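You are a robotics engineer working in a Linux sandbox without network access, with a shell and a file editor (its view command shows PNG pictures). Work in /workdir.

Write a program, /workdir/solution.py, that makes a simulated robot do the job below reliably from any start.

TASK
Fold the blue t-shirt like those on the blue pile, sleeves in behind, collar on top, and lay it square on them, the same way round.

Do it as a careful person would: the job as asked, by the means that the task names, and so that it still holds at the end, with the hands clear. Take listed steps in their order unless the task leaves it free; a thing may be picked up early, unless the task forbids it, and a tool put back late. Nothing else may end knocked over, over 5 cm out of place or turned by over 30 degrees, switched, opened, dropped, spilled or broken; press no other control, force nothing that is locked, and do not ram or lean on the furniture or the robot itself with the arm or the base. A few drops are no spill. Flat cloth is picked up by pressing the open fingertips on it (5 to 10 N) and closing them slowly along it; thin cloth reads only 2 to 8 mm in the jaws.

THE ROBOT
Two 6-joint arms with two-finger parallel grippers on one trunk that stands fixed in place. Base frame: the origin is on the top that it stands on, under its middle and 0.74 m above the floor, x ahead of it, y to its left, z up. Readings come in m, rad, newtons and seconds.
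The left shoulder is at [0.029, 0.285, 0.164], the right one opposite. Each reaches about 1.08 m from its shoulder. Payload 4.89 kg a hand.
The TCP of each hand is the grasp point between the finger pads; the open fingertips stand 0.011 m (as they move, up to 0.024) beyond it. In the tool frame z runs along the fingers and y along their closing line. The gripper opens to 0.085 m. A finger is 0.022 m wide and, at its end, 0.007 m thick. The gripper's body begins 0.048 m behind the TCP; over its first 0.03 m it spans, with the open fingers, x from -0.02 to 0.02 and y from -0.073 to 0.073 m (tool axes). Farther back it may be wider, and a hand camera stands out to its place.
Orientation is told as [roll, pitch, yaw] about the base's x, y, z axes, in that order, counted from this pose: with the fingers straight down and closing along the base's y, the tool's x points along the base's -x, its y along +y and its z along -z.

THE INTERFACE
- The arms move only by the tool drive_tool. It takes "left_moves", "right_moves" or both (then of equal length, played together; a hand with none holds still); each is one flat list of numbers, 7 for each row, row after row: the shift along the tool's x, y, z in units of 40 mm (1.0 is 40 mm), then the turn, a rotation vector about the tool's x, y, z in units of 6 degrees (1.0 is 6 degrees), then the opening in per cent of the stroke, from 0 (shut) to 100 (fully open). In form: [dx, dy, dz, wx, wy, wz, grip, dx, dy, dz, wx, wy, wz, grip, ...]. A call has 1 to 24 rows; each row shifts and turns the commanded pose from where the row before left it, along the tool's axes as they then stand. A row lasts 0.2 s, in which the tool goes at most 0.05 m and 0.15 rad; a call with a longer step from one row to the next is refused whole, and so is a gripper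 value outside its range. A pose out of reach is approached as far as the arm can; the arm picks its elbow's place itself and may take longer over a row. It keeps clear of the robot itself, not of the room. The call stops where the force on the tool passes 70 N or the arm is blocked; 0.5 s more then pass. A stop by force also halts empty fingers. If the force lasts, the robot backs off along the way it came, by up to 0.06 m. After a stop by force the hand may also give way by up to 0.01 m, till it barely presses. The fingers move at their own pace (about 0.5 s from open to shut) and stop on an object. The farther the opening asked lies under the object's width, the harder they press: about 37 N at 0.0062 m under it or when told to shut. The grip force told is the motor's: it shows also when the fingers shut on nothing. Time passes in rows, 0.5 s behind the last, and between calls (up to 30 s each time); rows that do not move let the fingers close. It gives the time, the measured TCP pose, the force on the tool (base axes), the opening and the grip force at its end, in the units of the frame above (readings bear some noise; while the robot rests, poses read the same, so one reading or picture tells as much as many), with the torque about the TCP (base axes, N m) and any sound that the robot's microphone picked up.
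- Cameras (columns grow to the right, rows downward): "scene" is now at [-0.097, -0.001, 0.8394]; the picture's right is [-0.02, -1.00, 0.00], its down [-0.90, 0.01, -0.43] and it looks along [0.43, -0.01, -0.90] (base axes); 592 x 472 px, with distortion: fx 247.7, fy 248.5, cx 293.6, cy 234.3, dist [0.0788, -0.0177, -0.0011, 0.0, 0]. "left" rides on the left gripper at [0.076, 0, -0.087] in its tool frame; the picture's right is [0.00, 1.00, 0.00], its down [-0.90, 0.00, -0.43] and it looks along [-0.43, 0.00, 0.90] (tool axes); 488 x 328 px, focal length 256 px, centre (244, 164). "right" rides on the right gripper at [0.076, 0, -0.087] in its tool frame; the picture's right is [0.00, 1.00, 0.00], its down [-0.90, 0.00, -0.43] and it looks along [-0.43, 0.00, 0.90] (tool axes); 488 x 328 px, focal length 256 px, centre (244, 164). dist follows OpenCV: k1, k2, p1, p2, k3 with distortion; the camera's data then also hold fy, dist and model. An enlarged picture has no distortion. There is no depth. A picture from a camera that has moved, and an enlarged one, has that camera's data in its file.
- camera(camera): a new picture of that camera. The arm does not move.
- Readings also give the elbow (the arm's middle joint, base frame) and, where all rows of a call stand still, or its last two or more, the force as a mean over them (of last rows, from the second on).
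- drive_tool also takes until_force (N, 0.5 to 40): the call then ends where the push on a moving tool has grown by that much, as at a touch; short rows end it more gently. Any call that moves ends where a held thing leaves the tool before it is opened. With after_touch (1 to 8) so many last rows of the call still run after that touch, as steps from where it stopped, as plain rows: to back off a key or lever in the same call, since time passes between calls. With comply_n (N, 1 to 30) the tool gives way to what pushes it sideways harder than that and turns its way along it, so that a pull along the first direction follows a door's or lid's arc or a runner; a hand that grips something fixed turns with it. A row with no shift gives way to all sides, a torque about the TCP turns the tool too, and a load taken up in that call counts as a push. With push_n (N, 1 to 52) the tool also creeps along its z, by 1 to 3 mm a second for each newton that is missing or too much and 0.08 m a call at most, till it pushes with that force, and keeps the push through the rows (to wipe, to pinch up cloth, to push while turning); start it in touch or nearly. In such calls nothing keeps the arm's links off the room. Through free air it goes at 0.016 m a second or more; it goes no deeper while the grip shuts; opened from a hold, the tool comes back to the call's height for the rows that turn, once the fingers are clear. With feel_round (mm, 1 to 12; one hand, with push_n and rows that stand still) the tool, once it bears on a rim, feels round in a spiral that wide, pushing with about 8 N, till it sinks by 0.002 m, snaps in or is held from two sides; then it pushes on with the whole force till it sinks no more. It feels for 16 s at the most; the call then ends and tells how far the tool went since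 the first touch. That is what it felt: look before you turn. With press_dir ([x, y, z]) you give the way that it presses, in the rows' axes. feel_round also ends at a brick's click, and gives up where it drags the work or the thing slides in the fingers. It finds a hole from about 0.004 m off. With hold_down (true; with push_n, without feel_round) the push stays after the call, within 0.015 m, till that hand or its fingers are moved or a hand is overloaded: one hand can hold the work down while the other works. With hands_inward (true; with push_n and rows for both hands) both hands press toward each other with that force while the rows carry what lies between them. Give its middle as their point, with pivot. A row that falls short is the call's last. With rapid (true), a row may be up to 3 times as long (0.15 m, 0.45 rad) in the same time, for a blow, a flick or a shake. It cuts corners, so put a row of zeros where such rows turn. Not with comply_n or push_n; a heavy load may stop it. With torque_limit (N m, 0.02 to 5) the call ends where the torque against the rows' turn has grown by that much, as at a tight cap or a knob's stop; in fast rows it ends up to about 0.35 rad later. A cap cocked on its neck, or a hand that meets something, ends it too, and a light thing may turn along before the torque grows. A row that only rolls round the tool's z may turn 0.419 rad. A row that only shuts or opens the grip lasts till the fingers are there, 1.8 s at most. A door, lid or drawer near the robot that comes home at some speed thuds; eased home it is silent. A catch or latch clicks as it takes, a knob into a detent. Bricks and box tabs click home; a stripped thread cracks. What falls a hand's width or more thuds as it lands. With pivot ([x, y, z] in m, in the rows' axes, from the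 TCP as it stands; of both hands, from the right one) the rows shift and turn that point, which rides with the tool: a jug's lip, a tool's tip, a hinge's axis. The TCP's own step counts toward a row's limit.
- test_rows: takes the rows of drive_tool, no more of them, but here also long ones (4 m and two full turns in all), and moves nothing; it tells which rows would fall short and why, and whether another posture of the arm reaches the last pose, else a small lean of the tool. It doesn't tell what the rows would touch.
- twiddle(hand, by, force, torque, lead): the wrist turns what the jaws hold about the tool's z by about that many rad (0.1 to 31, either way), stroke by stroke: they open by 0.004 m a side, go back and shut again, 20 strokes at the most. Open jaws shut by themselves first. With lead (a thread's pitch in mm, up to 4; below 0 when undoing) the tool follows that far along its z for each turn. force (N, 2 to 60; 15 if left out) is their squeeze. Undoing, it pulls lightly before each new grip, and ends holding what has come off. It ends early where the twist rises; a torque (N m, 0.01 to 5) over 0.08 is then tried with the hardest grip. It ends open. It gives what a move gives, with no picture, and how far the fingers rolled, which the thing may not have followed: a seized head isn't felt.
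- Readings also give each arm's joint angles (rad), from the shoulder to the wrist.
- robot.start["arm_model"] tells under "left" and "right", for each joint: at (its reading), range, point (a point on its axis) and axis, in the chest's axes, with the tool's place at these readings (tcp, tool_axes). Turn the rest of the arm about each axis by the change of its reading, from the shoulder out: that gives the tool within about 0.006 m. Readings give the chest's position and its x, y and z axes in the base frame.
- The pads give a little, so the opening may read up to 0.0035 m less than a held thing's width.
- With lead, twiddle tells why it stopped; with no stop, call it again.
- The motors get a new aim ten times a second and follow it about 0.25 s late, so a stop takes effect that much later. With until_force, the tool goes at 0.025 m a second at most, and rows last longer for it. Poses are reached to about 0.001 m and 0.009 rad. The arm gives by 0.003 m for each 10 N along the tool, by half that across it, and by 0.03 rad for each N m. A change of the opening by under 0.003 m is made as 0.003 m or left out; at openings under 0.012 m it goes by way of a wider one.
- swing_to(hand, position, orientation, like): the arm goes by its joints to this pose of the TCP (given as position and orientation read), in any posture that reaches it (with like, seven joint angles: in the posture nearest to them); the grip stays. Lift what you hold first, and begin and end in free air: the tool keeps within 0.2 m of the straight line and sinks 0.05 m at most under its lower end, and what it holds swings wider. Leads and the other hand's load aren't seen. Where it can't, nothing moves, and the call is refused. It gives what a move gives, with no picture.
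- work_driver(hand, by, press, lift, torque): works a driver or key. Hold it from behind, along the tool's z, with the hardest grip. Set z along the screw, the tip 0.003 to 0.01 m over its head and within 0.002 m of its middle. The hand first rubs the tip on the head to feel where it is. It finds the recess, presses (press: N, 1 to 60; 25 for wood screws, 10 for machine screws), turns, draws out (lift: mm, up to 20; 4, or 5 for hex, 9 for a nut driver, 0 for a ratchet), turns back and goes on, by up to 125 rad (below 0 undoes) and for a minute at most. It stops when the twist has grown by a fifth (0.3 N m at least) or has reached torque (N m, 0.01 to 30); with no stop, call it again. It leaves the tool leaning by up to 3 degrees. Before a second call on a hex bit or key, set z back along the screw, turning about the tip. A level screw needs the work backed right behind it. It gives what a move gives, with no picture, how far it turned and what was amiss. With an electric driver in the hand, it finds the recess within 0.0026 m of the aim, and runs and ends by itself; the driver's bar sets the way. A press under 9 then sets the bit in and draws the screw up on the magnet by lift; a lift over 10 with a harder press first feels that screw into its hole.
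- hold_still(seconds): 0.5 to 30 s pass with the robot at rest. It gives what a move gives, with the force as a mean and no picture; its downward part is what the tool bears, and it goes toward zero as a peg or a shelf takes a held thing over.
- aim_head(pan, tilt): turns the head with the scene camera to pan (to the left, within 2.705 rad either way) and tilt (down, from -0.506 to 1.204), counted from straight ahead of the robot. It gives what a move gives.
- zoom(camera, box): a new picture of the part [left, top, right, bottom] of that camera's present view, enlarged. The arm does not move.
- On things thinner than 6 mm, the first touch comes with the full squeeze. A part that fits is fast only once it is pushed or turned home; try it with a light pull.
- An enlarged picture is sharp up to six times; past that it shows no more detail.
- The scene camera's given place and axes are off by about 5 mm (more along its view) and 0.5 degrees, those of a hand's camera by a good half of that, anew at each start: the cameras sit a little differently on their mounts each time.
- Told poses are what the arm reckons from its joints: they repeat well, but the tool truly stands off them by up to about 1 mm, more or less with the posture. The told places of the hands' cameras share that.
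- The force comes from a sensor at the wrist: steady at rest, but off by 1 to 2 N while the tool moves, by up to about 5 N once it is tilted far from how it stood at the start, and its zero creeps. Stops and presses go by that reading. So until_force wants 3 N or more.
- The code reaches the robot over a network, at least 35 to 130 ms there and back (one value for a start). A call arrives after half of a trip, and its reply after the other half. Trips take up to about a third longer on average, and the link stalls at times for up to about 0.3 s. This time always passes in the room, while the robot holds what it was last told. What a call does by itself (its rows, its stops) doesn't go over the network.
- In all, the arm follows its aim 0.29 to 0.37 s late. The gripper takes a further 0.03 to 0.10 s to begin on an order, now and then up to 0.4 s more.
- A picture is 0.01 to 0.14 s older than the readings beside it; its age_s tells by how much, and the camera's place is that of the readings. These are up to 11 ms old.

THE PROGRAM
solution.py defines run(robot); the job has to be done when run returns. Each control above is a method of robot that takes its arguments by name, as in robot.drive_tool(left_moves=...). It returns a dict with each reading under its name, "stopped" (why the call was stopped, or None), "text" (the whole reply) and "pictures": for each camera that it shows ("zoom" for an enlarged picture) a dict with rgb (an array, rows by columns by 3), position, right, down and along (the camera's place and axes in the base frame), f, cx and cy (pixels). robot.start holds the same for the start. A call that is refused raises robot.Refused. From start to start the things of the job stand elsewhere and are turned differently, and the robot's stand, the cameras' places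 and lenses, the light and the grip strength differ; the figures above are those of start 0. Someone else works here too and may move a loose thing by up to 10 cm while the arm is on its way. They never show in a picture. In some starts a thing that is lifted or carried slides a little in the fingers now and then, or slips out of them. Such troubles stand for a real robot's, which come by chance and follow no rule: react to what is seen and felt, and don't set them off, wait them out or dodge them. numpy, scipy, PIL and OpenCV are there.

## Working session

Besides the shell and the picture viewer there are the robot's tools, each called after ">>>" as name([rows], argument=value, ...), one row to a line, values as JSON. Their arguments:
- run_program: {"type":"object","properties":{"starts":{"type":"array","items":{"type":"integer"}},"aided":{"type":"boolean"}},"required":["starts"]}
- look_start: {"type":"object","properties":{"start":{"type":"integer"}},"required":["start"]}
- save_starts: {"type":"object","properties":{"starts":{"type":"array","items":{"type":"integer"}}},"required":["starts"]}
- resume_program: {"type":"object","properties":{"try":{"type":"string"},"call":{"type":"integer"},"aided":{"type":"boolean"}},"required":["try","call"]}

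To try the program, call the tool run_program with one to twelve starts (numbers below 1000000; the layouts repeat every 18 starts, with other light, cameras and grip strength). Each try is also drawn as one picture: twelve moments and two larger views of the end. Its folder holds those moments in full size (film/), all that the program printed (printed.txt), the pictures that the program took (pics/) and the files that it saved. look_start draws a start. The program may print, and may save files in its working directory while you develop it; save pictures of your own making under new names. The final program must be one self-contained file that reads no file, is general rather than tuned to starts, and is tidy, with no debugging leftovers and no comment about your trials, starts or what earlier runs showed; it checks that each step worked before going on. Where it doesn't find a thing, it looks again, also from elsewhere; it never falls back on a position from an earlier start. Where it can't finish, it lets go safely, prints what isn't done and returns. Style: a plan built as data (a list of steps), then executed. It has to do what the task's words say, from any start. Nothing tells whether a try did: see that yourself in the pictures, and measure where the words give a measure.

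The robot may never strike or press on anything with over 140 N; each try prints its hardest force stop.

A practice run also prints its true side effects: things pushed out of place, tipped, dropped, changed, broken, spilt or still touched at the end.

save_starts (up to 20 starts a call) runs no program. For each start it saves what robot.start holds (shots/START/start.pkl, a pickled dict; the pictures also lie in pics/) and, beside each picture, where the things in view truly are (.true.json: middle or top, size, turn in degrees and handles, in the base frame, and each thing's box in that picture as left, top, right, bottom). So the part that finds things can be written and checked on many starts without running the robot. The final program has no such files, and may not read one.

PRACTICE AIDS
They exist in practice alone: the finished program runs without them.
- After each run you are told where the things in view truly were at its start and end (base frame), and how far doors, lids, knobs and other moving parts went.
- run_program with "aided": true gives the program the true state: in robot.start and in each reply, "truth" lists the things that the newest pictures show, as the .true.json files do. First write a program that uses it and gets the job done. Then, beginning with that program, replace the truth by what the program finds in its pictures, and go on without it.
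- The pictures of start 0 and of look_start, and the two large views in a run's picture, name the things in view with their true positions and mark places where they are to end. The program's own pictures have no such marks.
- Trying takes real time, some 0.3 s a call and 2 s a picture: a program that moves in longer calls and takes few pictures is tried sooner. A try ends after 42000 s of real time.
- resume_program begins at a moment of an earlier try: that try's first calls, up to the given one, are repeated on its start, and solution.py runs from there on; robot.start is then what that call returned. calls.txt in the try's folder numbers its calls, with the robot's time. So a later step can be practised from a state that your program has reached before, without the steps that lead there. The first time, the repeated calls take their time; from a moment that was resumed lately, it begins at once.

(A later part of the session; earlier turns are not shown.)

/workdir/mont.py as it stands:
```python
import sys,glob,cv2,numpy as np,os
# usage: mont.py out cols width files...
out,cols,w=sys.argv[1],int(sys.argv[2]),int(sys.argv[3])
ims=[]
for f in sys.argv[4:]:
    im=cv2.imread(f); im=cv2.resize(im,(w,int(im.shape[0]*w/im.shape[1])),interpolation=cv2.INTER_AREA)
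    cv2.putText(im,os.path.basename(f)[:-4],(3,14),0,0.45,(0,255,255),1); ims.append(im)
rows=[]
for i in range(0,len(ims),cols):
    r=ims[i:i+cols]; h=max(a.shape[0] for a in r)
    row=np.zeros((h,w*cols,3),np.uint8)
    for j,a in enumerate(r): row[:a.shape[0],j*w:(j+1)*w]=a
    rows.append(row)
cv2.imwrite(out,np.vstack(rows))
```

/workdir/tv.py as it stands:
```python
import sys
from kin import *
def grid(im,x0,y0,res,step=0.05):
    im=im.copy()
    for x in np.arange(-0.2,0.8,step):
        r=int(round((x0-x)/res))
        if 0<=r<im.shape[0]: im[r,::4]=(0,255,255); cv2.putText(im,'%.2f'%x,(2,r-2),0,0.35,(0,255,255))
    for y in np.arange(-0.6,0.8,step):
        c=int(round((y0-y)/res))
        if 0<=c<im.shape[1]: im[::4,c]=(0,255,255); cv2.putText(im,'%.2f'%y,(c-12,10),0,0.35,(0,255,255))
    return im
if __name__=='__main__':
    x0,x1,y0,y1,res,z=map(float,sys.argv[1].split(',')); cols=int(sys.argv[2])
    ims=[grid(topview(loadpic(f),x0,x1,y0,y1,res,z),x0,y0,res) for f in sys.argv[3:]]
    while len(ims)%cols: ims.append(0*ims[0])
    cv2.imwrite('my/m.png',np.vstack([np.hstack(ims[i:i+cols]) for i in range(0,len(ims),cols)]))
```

>>> run_program(starts=[0,1,2,3,4,5,6,7,8,9,10,11], aided=true)

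```text
start 0: the program ran to its end; ended at 82 s after 62 calls; force stops 0; side effects: none; picture: runs/008_start0/film.png
truly, at the start (base frame, m): blue t-shirt middle [0.303, -0.078, 0.002], its own corners (two of the hem, then the upper outer ends) [[0.505, -0.279, 0.002], [0.558, 0.049, 0.002], [0.23, 0.189, 0.003], [0.149, -0.309, 0.003]], the middle of its top edge [0.103, -0.046, 0.002], 100% lying open; folded blue t-shirt middle [0.402, 0.343, 0.031], turned 85.0 degrees; folded blue t-shirt middle [0.392, 0.345, 0.01], turned 82.0 degrees
truly, at the end (base frame, m): blue t-shirt middle [0.486, 0.331, 0.001], its own corners (two of the hem, then the upper outer ends) [[0.572, 0.223, -0.133], [0.615, 0.399, -0.149], [0.42, 0.48, 0.001], [0.429, 0.175, 0.001]], the middle of its top edge [0.31, 0.349, 0.043], 52% lying open; folded blue t-shirt middle [0.402, 0.343, 0.031], turned 85.0 degrees; folded blue t-shirt middle [0.392, 0.345, 0.01], turned 82.0 degrees

start 1: the program ran to its end; ended at 87 s after 62 calls; force stops 0; side effects: none; picture: runs/008_start1/film.png
truly, at the start (base frame, m): blue t-shirt middle [0.309, 0.045, 0.002], its own corners (two of the hem, then the upper outer ends) [[0.54, -0.122, 0.002], [0.54, 0.211, 0.002], [0.194, 0.297, 0.003], [0.194, -0.207, 0.003]], the middle of its top edge [0.106, 0.045, 0.002], 100% lying open; folded blue t-shirt middle [0.316, 0.467, 0.031], turned 109.0 degrees; folded blue t-shirt middle [0.307, 0.457, 0.01], turned 107.0 degrees
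truly, at the end (base frame, m): blue t-shirt middle [0.383, 0.449, 0.034], its own corners (two of the hem, then the upper outer ends) [[0.482, 0.289, 0.002], [0.532, 0.381, 0.001], [0.305, 0.566, 0.001], [0.387, 0.373, 0.003]], the middle of its top edge [0.239, 0.438, 0.043], 50% lying open; folded blue t-shirt middle [0.316, 0.467, 0.031], turned 109.0 degrees; folded blue t-shirt middle [0.307, 0.457, 0.01], turned 107.0 degrees

start 2: the program ran to its end; ended at 81 s after 62 calls; force stops 0; side effects: none; picture: runs/008_start2/film.png
truly, at the start (base frame, m): blue t-shirt middle [0.306, -0.064, 0.002], its own corners (two of the hem, then the upper outer ends) [[0.536, -0.232, 0.002], [0.539, 0.101, 0.002], [0.193, 0.189, 0.003], [0.19, -0.315, 0.003]], the middle of its top edge [0.103, -0.063, 0.002], 100% lying open; folded blue t-shirt middle [0.394, 0.398, 0.031], turned 103.0 degrees; folded blue t-shirt middle [0.383, 0.385, 0.01], turned 100.0 degrees
truly, at the end (base frame, m): blue t-shirt middle [0.464, 0.382, 0.028], its own corners (two of the hem, then the upper outer ends) [[0.464, 0.208, 0.002], [0.572, 0.347, -0.065], [0.372, 0.49, 0.007], [0.41, 0.38, 0.042]], the middle of its top edge [0.301, 0.372, 0.043], 47% lying open; folded blue t-shirt middle [0.393, 0.398, 0.031], turned 103.0 degrees; folded blue t-shirt middle [0.383, 0.385, 0.01], turned 100.0 degrees

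start 3: the program ran to its end; ended at 90 s after 63 calls; force stops 0; side effects: none; picture: runs/008_start3/film.png
truly, at the start (base frame, m): blue t-shirt middle [0.287, -0.054, 0.002], its own corners (two of the hem, then the upper outer ends) [[0.538, -0.19, 0.002], [0.495, 0.141, 0.002], [0.141, 0.182, 0.003], [0.205, -0.319, 0.003]], the middle of its top edge [0.086, -0.08, 0.002], 100% lying open; folded blue t-shirt middle [0.305, 0.371, 0.031], turned 86.0 degrees; folded blue t-shirt middle [0.296, 0.372, 0.01], turned 83.0 degrees
truly, at the end (base frame, m): blue t-shirt middle [0.38, 0.333, 0.036], its own corners (two of the hem, then the upper outer ends) [[0.506, 0.17, 0.002], [0.543, 0.251, 0.002], [0.342, 0.363, 0.051], [0.326, 0.376, 0.043]], the middle of its top edge [0.233, 0.374, 0.043], 48% lying open; folded blue t-shirt middle [0.305, 0.371, 0.031], turned 86.0 degrees; folded blue t-shirt middle [0.295, 0.372, 0.01], turned 83.0 degrees

start 4: the program ran to its end; ended at 91 s after 62 calls; force stops 0; side effects: none; picture: runs/008_start4/film.png
truly, at the start (base frame, m): blue t-shirt middle [0.303, -0.055, 0.002], its own corners (two of the hem, then the upper outer ends) [[0.523, -0.235, 0.002], [0.544, 0.097, 0.002], [0.204, 0.204, 0.003], [0.172, -0.299, 0.003]], the middle of its top edge [0.1, -0.042, 0.002], 100% lying open; folded blue t-shirt middle [0.38, 0.39, 0.031], turned 106.0 degrees; folded blue t-shirt middle [0.37, 0.378, 0.01], turned 103.0 degrees
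truly, at the end (base frame, m): blue t-shirt middle [0.469, 0.411, 0.015], its own corners (two of the hem, then the upper outer ends) [[0.573, 0.361, -0.135], [0.573, 0.517, -0.109], [0.384, 0.482, 0.014], [0.407, 0.362, 0.043]], the middle of its top edge [0.303, 0.362, 0.043], 45% lying open; folded blue t-shirt middle [0.38, 0.39, 0.031], turned 106.0 degrees; folded blue t-shirt middle [0.37, 0.378, 0.01], turned 103.0 degrees

start 5: the program ran to its end; ended at 86 s after 62 calls; force stops 0; side effects: none; picture: runs/008_start5/film.png
truly, at the start (base frame, m): blue t-shirt middle [0.309, -0.005, 0.002], its own corners (two of the hem, then the upper outer ends) [[0.54, -0.172, 0.002], [0.54, 0.161, 0.002], [0.194, 0.247, 0.003], [0.194, -0.257, 0.003]], the middle of its top edge [0.106, -0.005, 0.002], 100% lying open; folded blue t-shirt middle [0.396, 0.384, 0.031], turned 84.0 degrees; folded blue t-shirt middle [0.386, 0.386, 0.01], turned 81.0 degrees
truly, at the end (base frame, m): blue t-shirt middle [0.482, 0.369, 0.014], its own corners (two of the hem, then the upper outer ends) [[0.573, 0.273, -0.127], [0.578, 0.475, -0.15], [0.434, 0.394, 0.043], [0.426, 0.389, 0.051]], the middle of its top edge [0.312, 0.381, 0.043], 43% lying open; folded blue t-shirt middle [0.396, 0.384, 0.031], turned 84.0 degrees; folded blue t-shirt middle [0.386, 0.386, 0.01], turned 81.0 degrees

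start 6: the program ran to its end; ended at 92 s after 62 calls; force stops 0; side effects: none; picture: runs/008_start6/film.png
truly, at the start (base frame, m): blue t-shirt middle [0.309, -0.005, 0.002], its own corners (two of the hem, then the upper outer ends) [[0.54, -0.172, 0.002], [0.54, 0.161, 0.002], [0.194, 0.247, 0.003], [0.194, -0.257, 0.003]], the middle of its top edge [0.106, -0.005, 0.002], 100% lying open; folded blue t-shirt middle [0.377, 0.37, 0.031], turned 86.0 degrees; folded blue t-shirt middle [0.367, 0.371, 0.01], turned 83.0 degrees
truly, at the end (base frame, m): blue t-shirt middle [0.467, 0.357, 0.017], its own corners (two of the hem, then the upper outer ends) [[0.578, 0.249, -0.106], [0.572, 0.434, -0.124], [0.446, 0.51, 0.002], [0.393, 0.307, 0.043]], the middle of its top edge [0.284, 0.375, 0.043], 50% lying open; folded blue t-shirt middle [0.377, 0.37, 0.031], turned 86.0 degrees; folded blue t-shirt middle [0.367, 0.371, 0.01], turned 83.0 degrees

start 7: the program ran to its end; ended at 84 s after 62 calls; force stops 0; side effects: none; picture: runs/008_start7/film.png
truly, at the start (base frame, m): blue t-shirt middle [0.314, -0.03, 0.002], its own corners (two of the hem, then the upper outer ends) [[0.546, -0.196, 0.002], [0.545, 0.137, 0.002], [0.199, 0.222, 0.003], [0.2, -0.283, 0.003]], the middle of its top edge [0.111, -0.03, 0.002], 100% lying open; folded blue t-shirt middle [0.371, 0.404, 0.031], turned 110.0 degrees; folded blue t-shirt middle [0.363, 0.395, 0.01], turned 108.0 degrees
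truly, at the end (base frame, m): blue t-shirt middle [0.46, 0.425, 0.017], its own corners (two of the hem, then the upper outer ends) [[0.593, 0.341, -0.13], [0.588, 0.508, -0.085], [0.35, 0.519, 0.001], [0.45, 0.369, 0.043]], the middle of its top edge [0.292, 0.37, 0.043], 50% lying open; folded blue t-shirt middle [0.371, 0.404, 0.031], turned 110.0 degrees; folded blue t-shirt middle [0.363, 0.395, 0.01], turned 108.0 degrees

start 8: the program ran to its end; ended at 83 s after 62 calls; force stops 0; side effects: none; picture: runs/008_start8/film.png
truly, at the start (base frame, m): blue t-shirt middle [0.287, -0.079, 0.002], its own corners (two of the hem, then the upper outer ends) [[0.53, -0.229, 0.002], [0.506, 0.103, 0.002], [0.155, 0.164, 0.003], [0.191, -0.339, 0.003]], the middle of its top edge [0.085, -0.094, 0.002], 100% lying open; folded blue t-shirt middle [0.347, 0.382, 0.031], turned 93.0 degrees; folded blue t-shirt middle [0.335, 0.376, 0.01], turned 91.0 degrees
truly, at the end (base frame, m): blue t-shirt middle [0.436, 0.368, 0.029], its own corners (two of the hem, then the upper outer ends) [[0.496, 0.274, 0.005], [0.571, 0.377, -0.076], [0.368, 0.488, 0.001], [0.37, 0.397, 0.043]], the middle of its top edge [0.257, 0.381, 0.044], 50% lying open; folded blue t-shirt middle [0.347, 0.382, 0.031], turned 93.0 degrees; folded blue t-shirt middle [0.335, 0.376, 0.01], turned 91.0 degrees

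start 9: the program ran to its end; ended at 91 s after 62 calls; force stops 0; side effects: none; picture: runs/008_start9/film.png
truly, at the start (base frame, m): blue t-shirt middle [0.283, -0.041, 0.002], its own corners (two of the hem, then the upper outer ends) [[0.514, -0.208, 0.002], [0.515, 0.125, 0.002], [0.169, 0.211, 0.003], [0.168, -0.293, 0.003]], the middle of its top edge [0.08, -0.041, 0.002], 100% lying open; folded blue t-shirt middle [0.405, 0.357, 0.031], turned 88.0 degrees; folded blue t-shirt middle [0.395, 0.356, 0.01], turned 86.0 degrees
truly, at the end (base frame, m): blue t-shirt middle [0.488, 0.346, 0.011], its own corners (two of the hem, then the upper outer ends) [[0.584, 0.228, -0.14], [0.607, 0.407, -0.143], [0.46, 0.359, 0.043], [0.448, 0.327, 0.043]], the middle of its top edge [0.318, 0.358, 0.043], 42% lying open; folded blue t-shirt middle [0.405, 0.357, 0.031], turned 88.0 degrees; folded blue t-shirt middle [0.395, 0.356, 0.01], turned 86.0 degrees

start 10: the program ran to its end; ended at 87 s after 62 calls; force stops 0; side effects: none; picture: runs/008_start10/film.png
truly, at the start (base frame, m): blue t-shirt middle [0.279, -0.022, 0.002], its own corners (two of the hem, then the upper outer ends) [[0.521, -0.174, 0.002], [0.499, 0.159, 0.002], [0.148, 0.222, 0.003], [0.181, -0.282, 0.003]], the middle of its top edge [0.076, -0.035, 0.002], 100% lying open; folded blue t-shirt middle [0.299, 0.445, 0.031], turned 81.0 degrees; folded blue t-shirt middle [0.289, 0.448, 0.01], turned 78.0 degrees
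truly, at the end (base frame, m): blue t-shirt middle [0.377, 0.41, 0.034], its own corners (two of the hem, then the upper outer ends) [[0.524, 0.263, 0.002], [0.561, 0.353, 0.001], [0.342, 0.435, 0.043], [0.293, 0.431, 0.042]], the middle of its top edge [0.224, 0.457, 0.043], 53% lying open; folded blue t-shirt middle [0.299, 0.445, 0.031], turned 81.0 degrees; folded blue t-shirt middle [0.289, 0.448, 0.01], turned 78.0 degrees

start 11: the program ran to its end; ended at 84 s after 62 calls; force stops 0; side effects: none; picture: runs/008_start11/film.png
truly, at the start (base frame, m): blue t-shirt middle [0.281, -0.04, 0.002], its own corners (two of the hem, then the upper outer ends) [[0.52, -0.195, 0.002], [0.504, 0.137, 0.002], [0.154, 0.206, 0.003], [0.179, -0.298, 0.003]], the middle of its top edge [0.078, -0.05, 0.002], 100% lying open; folded blue t-shirt middle [0.406, 0.405, 0.031], turned 86.0 degrees; folded blue t-shirt middle [0.396, 0.406, 0.01], turned 83.0 degrees
truly, at the end (base frame, m): blue t-shirt middle [0.442, 0.388, 0.05], its own corners (two of the hem, then the upper outer ends) [[0.33, 0.364, 0.048], [0.517, 0.271, 0.006], [0.458, 0.419, 0.043], [0.406, 0.434, 0.045]], the middle of its top edge [0.328, 0.405, 0.043], 33% lying open; folded blue t-shirt middle [0.406, 0.405, 0.031], turned 86.0 degrees; folded blue t-shirt middle [0.396, 0.406, 0.01], turned 83.0 degrees
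```

```bash
cd /workdir && cat runs/008_start0/log.txt | cut -c1-260 && python mont.py my/m.png 4 480 $(for n in 4 5 6 7 8 9 10 11; do ./P 008 zoom $n 0; done) $(for n in 5 6 7 8; do ./P 008 zoom $n 1; done)
```

```text
wall 12:55:41 0
   T start [[0.505, -0.279, 0.002], [0.558, 0.049, 0.002], [0.23, 0.189, 0.003], [0.149, -0.309, 0.003]] neck [0.103, -0.046, 0.002] top 0.009 [([0.402, 0.343], 85.0)]
variant (0.125, 0.11, 60, 1)
   T hover1 [[0.505, -0.279, 0.002], [0.558, 0.049, 0.002], [0.23, 0.189, 0.003], [0.149, -0.309, 0.003]] neck [0.103, -0.046, 0.002] top 0.009 [([0.402, 0.343], 85.0)]
pinch1 lean 0.0 t=15.5 (623) | [0.14, 0.046, 0.0] F[2, 0, 7] g3.9 | [0.532, -0.016, 0.0] F[-2, 0, 7] g3.9
hang t=19.5 (937) | [0.568, 0.166, 0.373] F[0, 0, 0] g3.1 | [0.565, -0.237, 0.375] F[1, 1, 0] g3.9
   T hang [[0.567, -0.257, 0.126], [0.578, -0.25, 0.319], [0.575, 0.095, 0.231], [0.546, 0.082, 0.033]] neck [0.573, 0.18, 0.279] top 0.386 [([0.402, 0.343], 85.0)]
laid t=25.5 (1316) | [0.53, 0.166, 0.015] F[0, -2, 0] g3.1 | [0.529, -0.237, 0.015] F[0, 0, 0] g3.9
   T strip [[0.417, -0.254, 0.002], [0.48, -0.249, 0.001], [0.416, 0.091, 0.005], [0.513, 0.084, 0.002]] neck [0.439, 0.178, 0.002] top 0.022 [([0.402, 0.343], 85.0)]
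   T hover2 [[0.417, -0.254, 0.002], [0.48, -0.249, 0.001], [0.416, 0.091, 0.005], [0.513, 0.084, 0.002]] neck [0.439, 0.178, 0.002] top 0.022 [([0.402, 0.343], 85.0)]
pinch2 t=41.5 (1625) | [0.516, -0.039, 0.002] F[0, 1, 8] g7.3 | [0.377, -0.041, 0.003] F[1, 3, 10] g5.7
   T up [[0.401, -0.053, 0.002], [0.469, -0.046, 0.001], [0.41, 0.074, 0.01], [0.497, 0.045, 0.001]] neck [0.453, 0.164, 0.002] top 0.145 [([0.402, 0.343], 85.0)]
   T fw [[0.409, -0.179, 0.002], [0.461, -0.178, 0.002], [0.421, -0.128, 0.015], [0.497, -0.127, 0.006]] neck [0.454, -0.055, 0.002] top 0.146 []
laid2 t=48.8 (2003) | [0.519, -0.264, 0.027] F[0, 0, 0] g6.8 | [0.378, -0.267, 0.026] F[1, 1, 1] g5.7
   T half [[0.41, -0.187, 0.001], [0.46, -0.184, 0.001], [0.418, -0.144, 0.017], [0.495, -0.138, 0.014]] neck [0.449, -0.077, 0.002] top 0.038 [([0.402, 0.343], 85.0)]
half [[0.109, -0.041], [0.107, 0.009], [0.066, -0.032], [0.062, 0.045]] 0.038
   T hoverD [[0.41, -0.187, 0.001], [0.46, -0.184, 0.001], [0.418, -0.144, 0.017], [0.495, -0.138, 0.014]] neck [0.449, -0.077, 0.002] top 0.038 [([0.402, 0.343], 85.0)]
pinchD t=64.5 (2463) | [0.523, -0.118, 0.002] F[-2, 1, 9] g3.6 | [0.378, -0.121, 0.004] F[-1, 2, 6] g3.9
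   T pinchD [[0.41, -0.189, 0.001], [0.46, -0.184, 0.001], [0.418, -0.146, 0.018], [0.494, -0.145, 0.008]] neck [0.45, -0.099, 0.002] top 0.037 []
lift t=67.2 (2592) | [0.522, -0.099, 0.248] F[0, 0, 0] g3.1 | [0.377, -0.134, 0.249] F[1, 2, -1] g3.6
   T lift [[0.41, -0.189, 0.001], [0.46, -0.184, 0.001], [0.605, -0.067, 0.11], [0.285, -0.152, 0.114]] neck [0.446, -0.104, 0.239] top 0.264 []
over t=71.4 (2741) | [0.544, 0.404, 0.25] F[0, -1, 0] g3.1 | [0.53, 0.258, 0.248] F[1, 1, -1] g3.6
   T over [[0.572, 0.247, -0.141], [0.63, 0.43, -0.143], [0.586, 0.464, 0.106], [0.564, 0.165, 0.119]] neck [0.523, 0.331, 0.239] top 0.265 [([0.402, 0.343], 85.0)]
laid t=75.0 (2859) | [0.348, 0.422, 0.067] F[1, -1, 1] g3.1 | [0.336, 0.274, 0.068] F[2, 1, -1] g3.6
   T laid [[0.576, 0.218, -0.131], [0.616, 0.4, -0.147], [0.421, 0.481, 0.001], [0.43, 0.176, 0.001]] neck [0.326, 0.347, 0.062] top 0.084 [([0.402, 0.343], 85.0)]
   T end [[0.572, 0.223, -0.133], [0.615, 0.399, -0.149], [0.42, 0.48, 0.001], [0.429, 0.175, 0.001]] neck [0.31, 0.349, 0.043] top 0.057 [([0.402, 0.343], 85.0)]
end t=81.4 (2942) | [0.422, 0.363, 0.221] F[0, 0, 0] g84.8 | [0.421, 0.05, 0.13] F[1, 0, -1] g85.3
```

View /workdir/my/m.png

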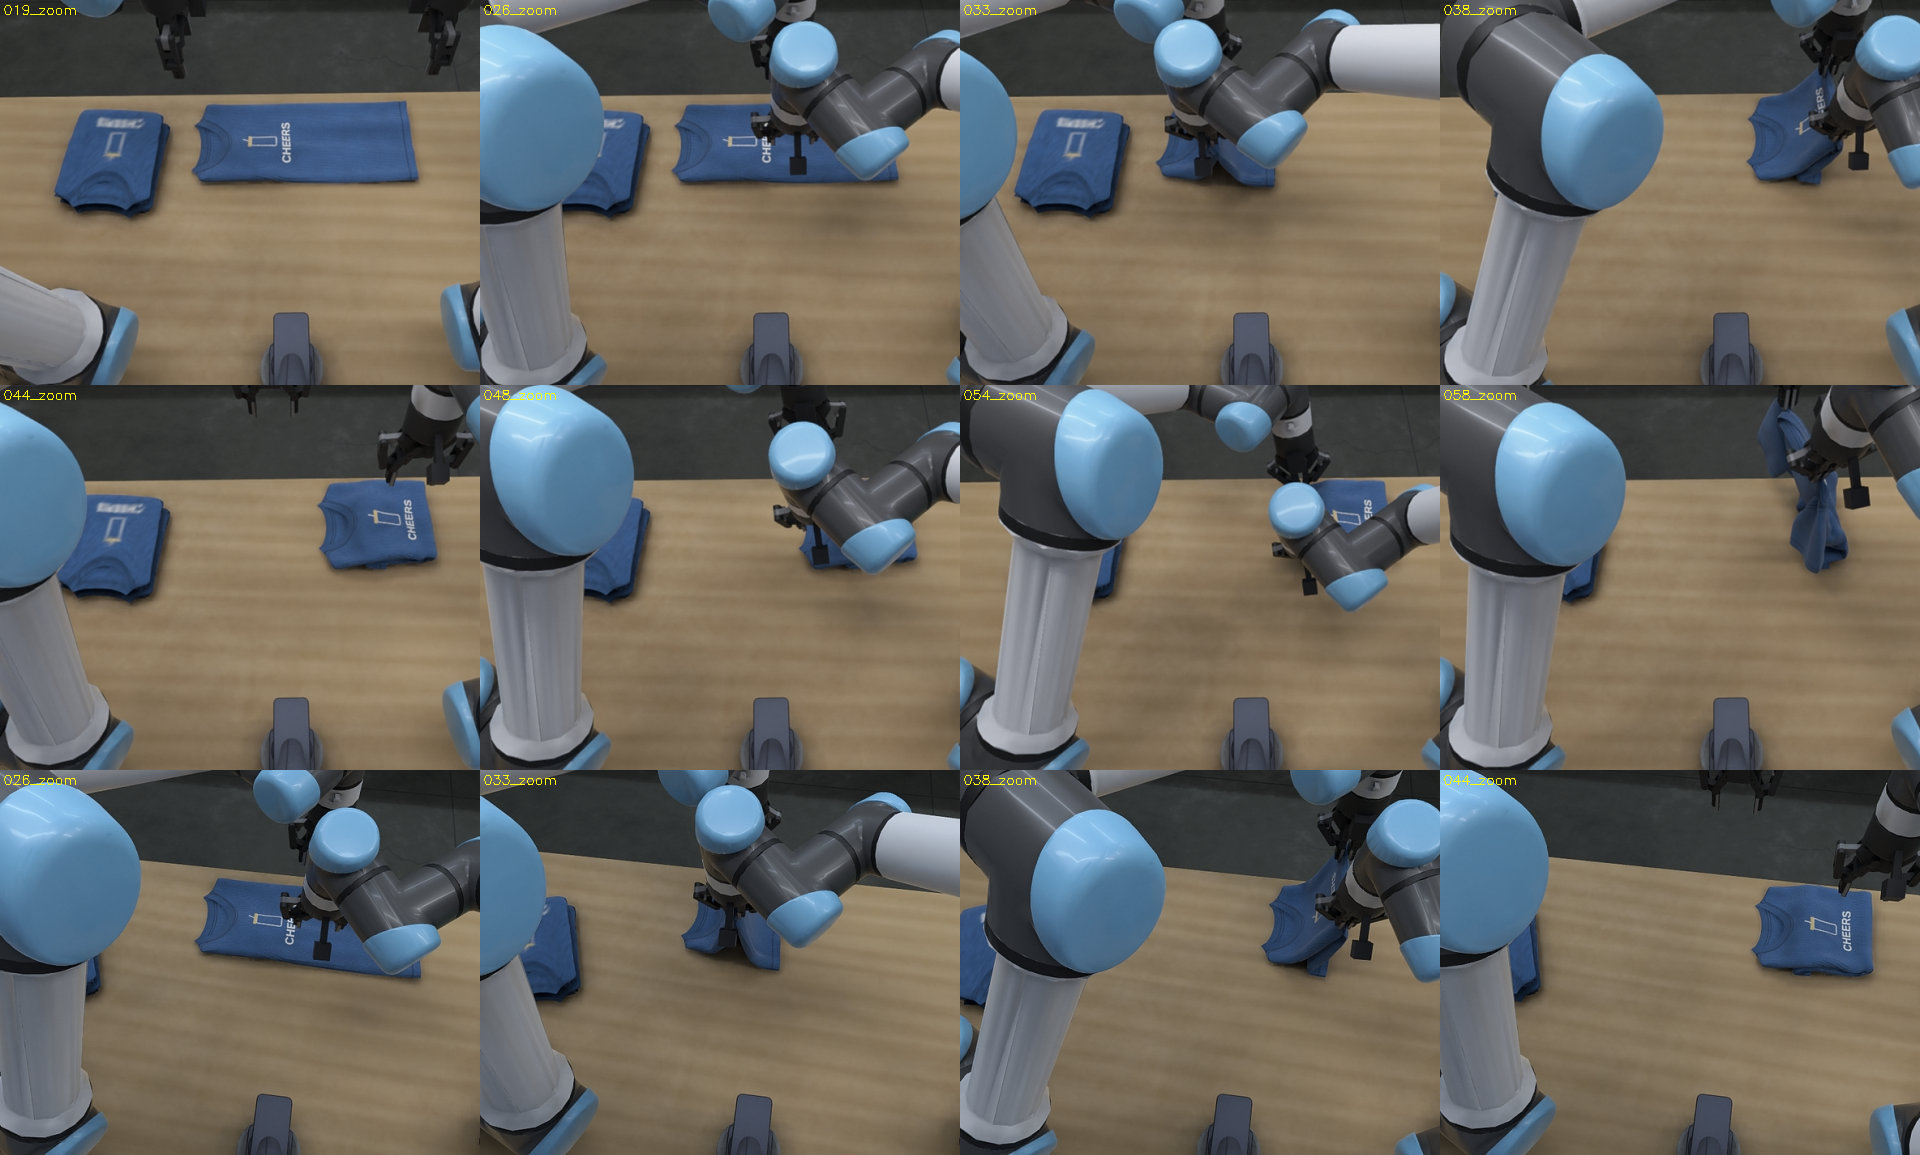

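```bash
cd /workdir && for i in 0 1 2 3 4 5 6 7 8 9 10 11; do echo "== $i $(grep variant runs/008_start$i/log.txt)"; grep -E "^half|T up|T fw|T half|pinch2|laid2" runs/008_start$i/log.txt | cut -c1-190; done; python tv.py 0.58,0.30,0.0,-0.34,0.0008,0.015 4 $(./P 008 zoom 8 0 1 2 3 4 5 6 7 8 9 10 11)
```

```text
== 0 variant (0.125, 0.11, 60, 1)
pinch2 t=41.5 (1625) | [0.516, -0.039, 0.002] F[0, 1, 8] g7.3 | [0.377, -0.041, 0.003] F[1, 3, 10] g5.7
   T up [[0.401, -0.053, 0.002], [0.469, -0.046, 0.001], [0.41, 0.074, 0.01], [0.497, 0.045, 0.001]] neck [0.453, 0.164, 0.002] top 0.145 [([0.402, 0.343], 85.0)]
   T fw [[0.409, -0.179, 0.002], [0.461, -0.178, 0.002], [0.421, -0.128, 0.015], [0.497, -0.127, 0.006]] neck [0.454, -0.055, 0.002] top 0.146 []
laid2 t=48.8 (2003) | [0.519, -0.264, 0.027] F[0, 0, 0] g6.8 | [0.378, -0.267, 0.026] F[1, 1, 1] g5.7
   T half [[0.41, -0.187, 0.001], [0.46, -0.184, 0.001], [0.418, -0.144, 0.017], [0.495, -0.138, 0.014]] neck [0.449, -0.077, 0.002] top 0.038 [([0.402, 0.343], 85.0)]
half [[0.109, -0.041], [0.107, 0.009], [0.066, -0.032], [0.062, 0.045]] 0.038
== 1 variant (0.145, 0.11, 60, 3)
pinch2 t=48.0 (1654) | [0.515, -0.039, 0.003] F[1, 1, 8] g7.7 | [0.377, -0.041, 0.003] F[1, 0, 10] g7.1
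   T up [[0.401, -0.018, 0.002], [0.47, -0.009, 0.001], [0.415, 0.075, 0.023], [0.488, 0.052, 0.014]] neck [0.447, 0.159, 0.002] top 0.169 [([0.316, 0.467], 109.0)]
   T fw [[0.403, -0.151, 0.002], [0.473, -0.15, 0.001], [0.424, -0.124, 0.026], [0.489, -0.117, 0.018]] neck [0.45, -0.042, 0.002] top 0.17 []
laid2 t=55.8 (2056) | [0.522, -0.243, 0.026] F[-1, -2, 1] g7.1 | [0.379, -0.246, 0.027] F[1, 0, 1] g6.5
   T half [[0.407, -0.154, 0.001], [0.474, -0.149, 0.001], [0.424, -0.137, 0.018], [0.491, -0.129, 0.019]] neck [0.447, -0.057, 0.002] top 0.037 []
half [[0.096, -0.043], [0.093, 0.025], [0.079, -0.025], [0.073, 0.042]] 0.037
== 2 variant (0.165, 0.11, 60, 1)
pinch2 t=44.3 (1305) | [0.514, -0.037, 0.002] F[0, 0, 9] g8.7 | [0.377, -0.039, 0.003] F[1, -1, 10] g6.3
   T up [[0.4, -0.01, 0.002], [0.467, 0.003, 0.001], [0.431, 0.077, 0.025], [0.475, 0.051, 0.015]] neck [0.452, 0.16, 0.002] top 0.182 [([0.394, 0.398], 103.0)]
   T fw [[0.397, -0.054, 0.001], [0.471, -0.079, 0.001], [0.441, -0.07, 0.024], [0.482, -0.073, 0.019]] neck [0.457, -0.008, 0.002] top 0.183 []
laid2 t=51.5 (1609) | [0.518, -0.222, 0.026] F[-1, 1, -1] g7.2 | [0.376, -0.225, 0.027] F[2, 0, 0] g5.1
   T half [[0.397, -0.054, 0.003], [0.472, -0.084, 0.002], [0.437, -0.084, 0.019], [0.483, -0.088, 0.023]] neck [0.453, -0.031, 0.002] top 0.036 []
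half [[0.022, -0.056], [0.053, 0.018], [0.053, -0.017], [0.058, 0.029]] 0.036
== 3 variant (0.125, 0.11, 75, 3)
pinch2 t=49.4 (1499) | [0.515, -0.036, 0.002] F[1, -1, 8] g8.1 | [0.377, -0.038, 0.003] F[-1, -2, 10] g6.5
   T up [[0.409, -0.049, 0.002], [0.475, -0.032, 0.002], [0.426, 0.077, 0.013], [0.516, 0.05, 0.013]] neck [0.458, 0.166, 0.002] top 0.147 [([0.305, 0.371], 86.0)]
   T fw [[0.412, -0.192, 0.002], [0.471, -0.178, 0.002], [0.426, -0.138, 0.017], [0.514, -0.137, 0.016]] neck [0.459, -0.051, 0.002] top 0.146 []
laid2 t=56.7 (1825) | [0.519, -0.26, 0.026] F[0, 0, 1] g8.1 | [0.379, -0.265, 0.026] F[1, 0, 0] g6.5
   T half [[0.412, -0.196, 0.001], [0.471, -0.178, 0.001], [0.429, -0.152, 0.017], [0.514, -0.151, 0.019]] neck [0.457, -0.07, 0.002] top 0.04 []
half [[0.125, -0.048], [0.108, 0.011], [0.081, -0.03], [0.082, 0.055]] 0.04
== 4 variant (0.145, 0.11, 75, 1)
pinch2 t=52.1 (2111) | [0.514, -0.041, 0.002] F[-2, 1, 9] g7.6 | [0.375, -0.043, 0.004] F[1, 0, 7] g6.1
   T up [[0.408, -0.035, 0.002], [0.473, -0.024, 0.001], [0.42, 0.074, 0.019], [0.497, 0.058, 0.018]] neck [0.452, 0.161, 0.002] top 0.161 [([0.38, 0.39], 106.0)]
   T fw [[0.407, -0.16, 0.002], [0.473, -0.161, 0.001], [0.431, -0.112, 0.015], [0.489, -0.116, 0.014]] neck [0.456, -0.035, 0.002] top 0.162 []
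laid2 t=60.2 (2499) | [0.518, -0.246, 0.027] F[0, 0, 0] g6.8 | [0.377, -0.249, 0.026] F[0, 1, 0] g5.3
   T half [[0.411, -0.165, 0.001], [0.473, -0.162, 0.001], [0.429, -0.12, 0.014], [0.489, -0.126, 0.017]] neck [0.455, -0.054, 0.002] top 0.038 []
half [[0.11, -0.046], [0.108, 0.016], [0.065, -0.027], [0.073, 0.032]] 0.038
== 5 variant (0.165, 0.11, 75, 3)
pinch2 t=47.5 (1724) | [0.515, -0.036, 0.002] F[0, 1, 9] g7.1 | [0.376, -0.04, 0.003] F[1, 1, 9] g6.4
   T up [[0.405, -0.003, 0.002], [0.476, 0.007, 0.001], [0.423, 0.085, 0.044], [0.479, 0.056, 0.025]] neck [0.451, 0.155, 0.002] top 0.187 [([0.396, 0.384], 84.0)]
   T fw [[0.405, -0.114, 0.001], [0.485, -0.092, 0.001], [0.428, -0.072, 0.046], [0.483, -0.086, 0.025]] neck [0.458, -0.009, 0.002] top 0.187 []
laid2 t=54.4 (2076) | [0.52, -0.223, 0.027] F[0, 0, 0] g6.9 | [0.378, -0.226, 0.026] F[0, 0, 1] g6.0
   T half [[0.405, -0.122, 0.001], [0.486, -0.095, 0.001], [0.425, -0.103, 0.02], [0.484, -0.095, 0.016]] neck [0.458, -0.032, 0.002] top 0.038 [([0.396, 0.384], 84.0)]
half [[0.089, -0.055], [0.064, 0.026], [0.07, -0.035], [0.064, 0.024]] 0.038
== 6 variant (0.125, 0.06, 60, 1)
pinch2 t=50.0 (1701) | [0.514, -0.039, 0.002] F[0, 1, 8] g6.8 | [0.376, -0.041, 0.002] F[2, -1, 10] g6.0
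   T up [[0.398, -0.106, 0.002], [0.467, -0.1, 0.001], [0.416, 0.061, 0.014], [0.498, 0.023, 0.001]] neck [0.446, 0.152, 0.002] top 0.144 [([0.377, 0.37], 86.0)]
   T fw [[0.399, -0.228, 0.002], [0.462, -0.234, 0.001], [0.425, -0.185, 0.019], [0.512, -0.191, 0.021]] neck [0.457, -0.101, 0.002] top 0.145 []
laid2 t=57.6 (2080) | [0.52, -0.314, 0.026] F[-1, 1, 0] g6.8 | [0.38, -0.318, 0.027] F[1, 0, 1] g4.8
   T half [[0.399, -0.236, 0.001], [0.462, -0.241, 0.001], [0.425, -0.202, 0.019], [0.512, -0.209, 0.02]] neck [0.453, -0.127, 0.002] top 0.04 [([0.377, 0.37], 86.0)]
half [[0.108, -0.057], [0.114, 0.006], [0.074, -0.03], [0.083, 0.057]] 0.04
== 7 variant (0.145, 0.06, 60, 3)
pinch2 t=42.9 (1801) | [0.514, -0.038, 0.002] F[0, 0, 7] g7.0 | [0.377, -0.04, 0.003] F[1, 1, 9] g5.9
   T up [[0.406, -0.078, 0.002], [0.477, -0.065, 0.001], [0.413, 0.046, 0.031], [0.479, -0.011, 0.009]] neck [0.446, 0.129, 0.002] top 0.168 [([0.371, 0.404], 110.0)]
   T fw [[0.407, -0.2, 0.002], [0.477, -0.199, 0.001], [0.417, -0.168, 0.032], [0.489, -0.167, 0.014]] neck [0.449, -0.088, 0.002] top 0.169 []
laid2 t=49.9 (2146) | [0.522, -0.292, 0.027] F[-1, 0, 1] g6.7 | [0.38, -0.297, 0.027] F[1, 1, -1] g5.6
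   T half [[0.41, -0.204, 0.001], [0.478, -0.199, 0.001], [0.416, -0.188, 0.022], [0.489, -0.175, 0.017]] neck [0.444, -0.107, 0.002] top 0.037 []
half [[0.096, -0.037], [0.093, 0.031], [0.08, -0.03], [0.069, 0.043]] 0.037
== 8 variant (0.165, 0.06, 60, 1)
pinch2 t=42.8 (1320) | [0.514, -0.037, 0.003] F[0, 0, 1] g36.5 | [0.377, -0.042, 0.005] F[-1, 0, 3] g24.8
   T up [[0.401, -0.061, 0.002], [0.475, -0.059, 0.001], [0.429, 0.04, 0.035], [0.482, 0.009, 0.024]] neck [0.452, 0.113, 0.002] top 0.185 [([0.347, 0.382], 93.0)]
   T fw [[0.4, -0.104, 0.002], [0.483, -0.147, 0.001], [0.433, -0.126, 0.035], [0.492, -0.145, 0.024]] neck [0.456, -0.057, 0.002] top 0.185 []
laid2 t=50.1 (1624) | [0.522, -0.273, 0.026] F[-1, 0, 0] g7.5 | [0.379, -0.277, 0.026] F[0, 1, 0] g6.0
   T half [[0.396, -0.104, 0.003], [0.484, -0.147, 0.002], [0.428, -0.15, 0.016], [0.494, -0.156, 0.019]] neck [0.452, -0.082, 0.002] top 0.038 []
half [[0.02, -0.057], [0.066, 0.03], [0.067, -0.026], [0.075, 0.04]] 0.038
== 9 variant (0.125, 0.06, 75, 3)
pinch2 t=49.1 (1590) | [0.514, -0.04, 0.002] F[0, -2, 8] g8.1 | [0.378, -0.042, 0.003] F[0, 1, 8] g6.9
   T up [[0.41, -0.103, 0.002], [0.483, -0.09, 0.001], [0.42, 0.053, 0.012], [0.503, 0.015, 0.001]] neck [0.456, 0.149, 0.002] top 0.148 [([0.405, 0.357], 88.0)]
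   T fw [[0.407, -0.239, 0.002], [0.476, -0.231, 0.003], [0.423, -0.191, 0.02], [0.5, -0.182, 0.008]] neck [0.464, -0.104, 0.002] top 0.148 []
laid2 t=56.9 (1971) | [0.52, -0.315, 0.026] F[-1, 0, 0] g7.2 | [0.378, -0.317, 0.026] F[1, 0, 0] g6.3
   T half [[0.408, -0.246, 0.001], [0.477, -0.234, 0.001], [0.421, -0.205, 0.018], [0.499, -0.193, 0.014]] neck [0.46, -0.124, 0.002] top 0.04 [([0.405, 0.357], 88.0)]
half [[0.121, -0.054], [0.11, 0.015], [0.08, -0.04], [0.07, 0.038]] 0.04
== 10 variant (0.145, 0.06, 75, 1)
pinch2 t=45.4 (1422) | [0.515, -0.039, 0.002] F[0, 0, 8] g7.2 | [0.376, -0.042, 0.003] F[-1, 1, 8] g5.2
   T up [[0.402, -0.083, 0.002], [0.477, -0.076, 0.001], [0.412, 0.043, 0.027], [0.484, -0.005, 0.003]] neck [0.453, 0.133, 0.002] top 0.164 []
   T fw [[0.402, -0.187, 0.001], [0.477, -0.189, 0.001], [0.419, -0.163, 0.03], [0.493, -0.16, 0.01]] neck [0.456, -0.082, 0.002] top 0.165 []
laid2 t=52.8 (1772) | [0.521, -0.294, 0.026] F[-1, 0, 0] g7.2 | [0.38, -0.297, 0.027] F[0, 1, 1] g5.2
   T half [[0.404, -0.192, 0.001], [0.478, -0.193, 0.001], [0.418, -0.181, 0.02], [0.497, -0.17, 0.015]] neck [0.454, -0.103, 0.002] top 0.038 []
half [[0.088, -0.052], [0.091, 0.022], [0.077, -0.038], [0.068, 0.041]] 0.038
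== 11 variant (0.165, 0.06, 75, 3)
pinch2 t=44.3 (1314) | [0.515, -0.037, 0.002] F[0, 0, 9] g8.4 | [0.377, -0.041, 0.003] F[0, 0, 10] g6.3
   T up [[0.408, -0.052, 0.002], [0.482, -0.042, 0.001], [0.427, 0.031, 0.038], [0.474, 0.0, 0.023]] neck [0.45, 0.109, 0.002] top 0.187 [([0.406, 0.405], 86.0)]
   T fw [[0.411, -0.098, 0.006], [0.5, -0.123, 0.002], [0.435, -0.131, 0.037], [0.485, -0.15, 0.025]] neck [0.451, -0.066, 0.002] top 0.187 []
laid2 t=52.7 (1699) | [0.521, -0.272, 0.026] F[0, 0, 0] g7.3 | [0.378, -0.276, 0.026] F[0, 0, 1] g6.3
   T half [[0.406, -0.103, 0.004], [0.503, -0.126, 0.007], [0.429, -0.149, 0.016], [0.486, -0.158, 0.015]] neck [0.448, -0.085, 0.002] top 0.039 []
half [[0.017, -0.042], [0.042, 0.054], [0.063, -0.021], [0.074, 0.036]] 0.039
```

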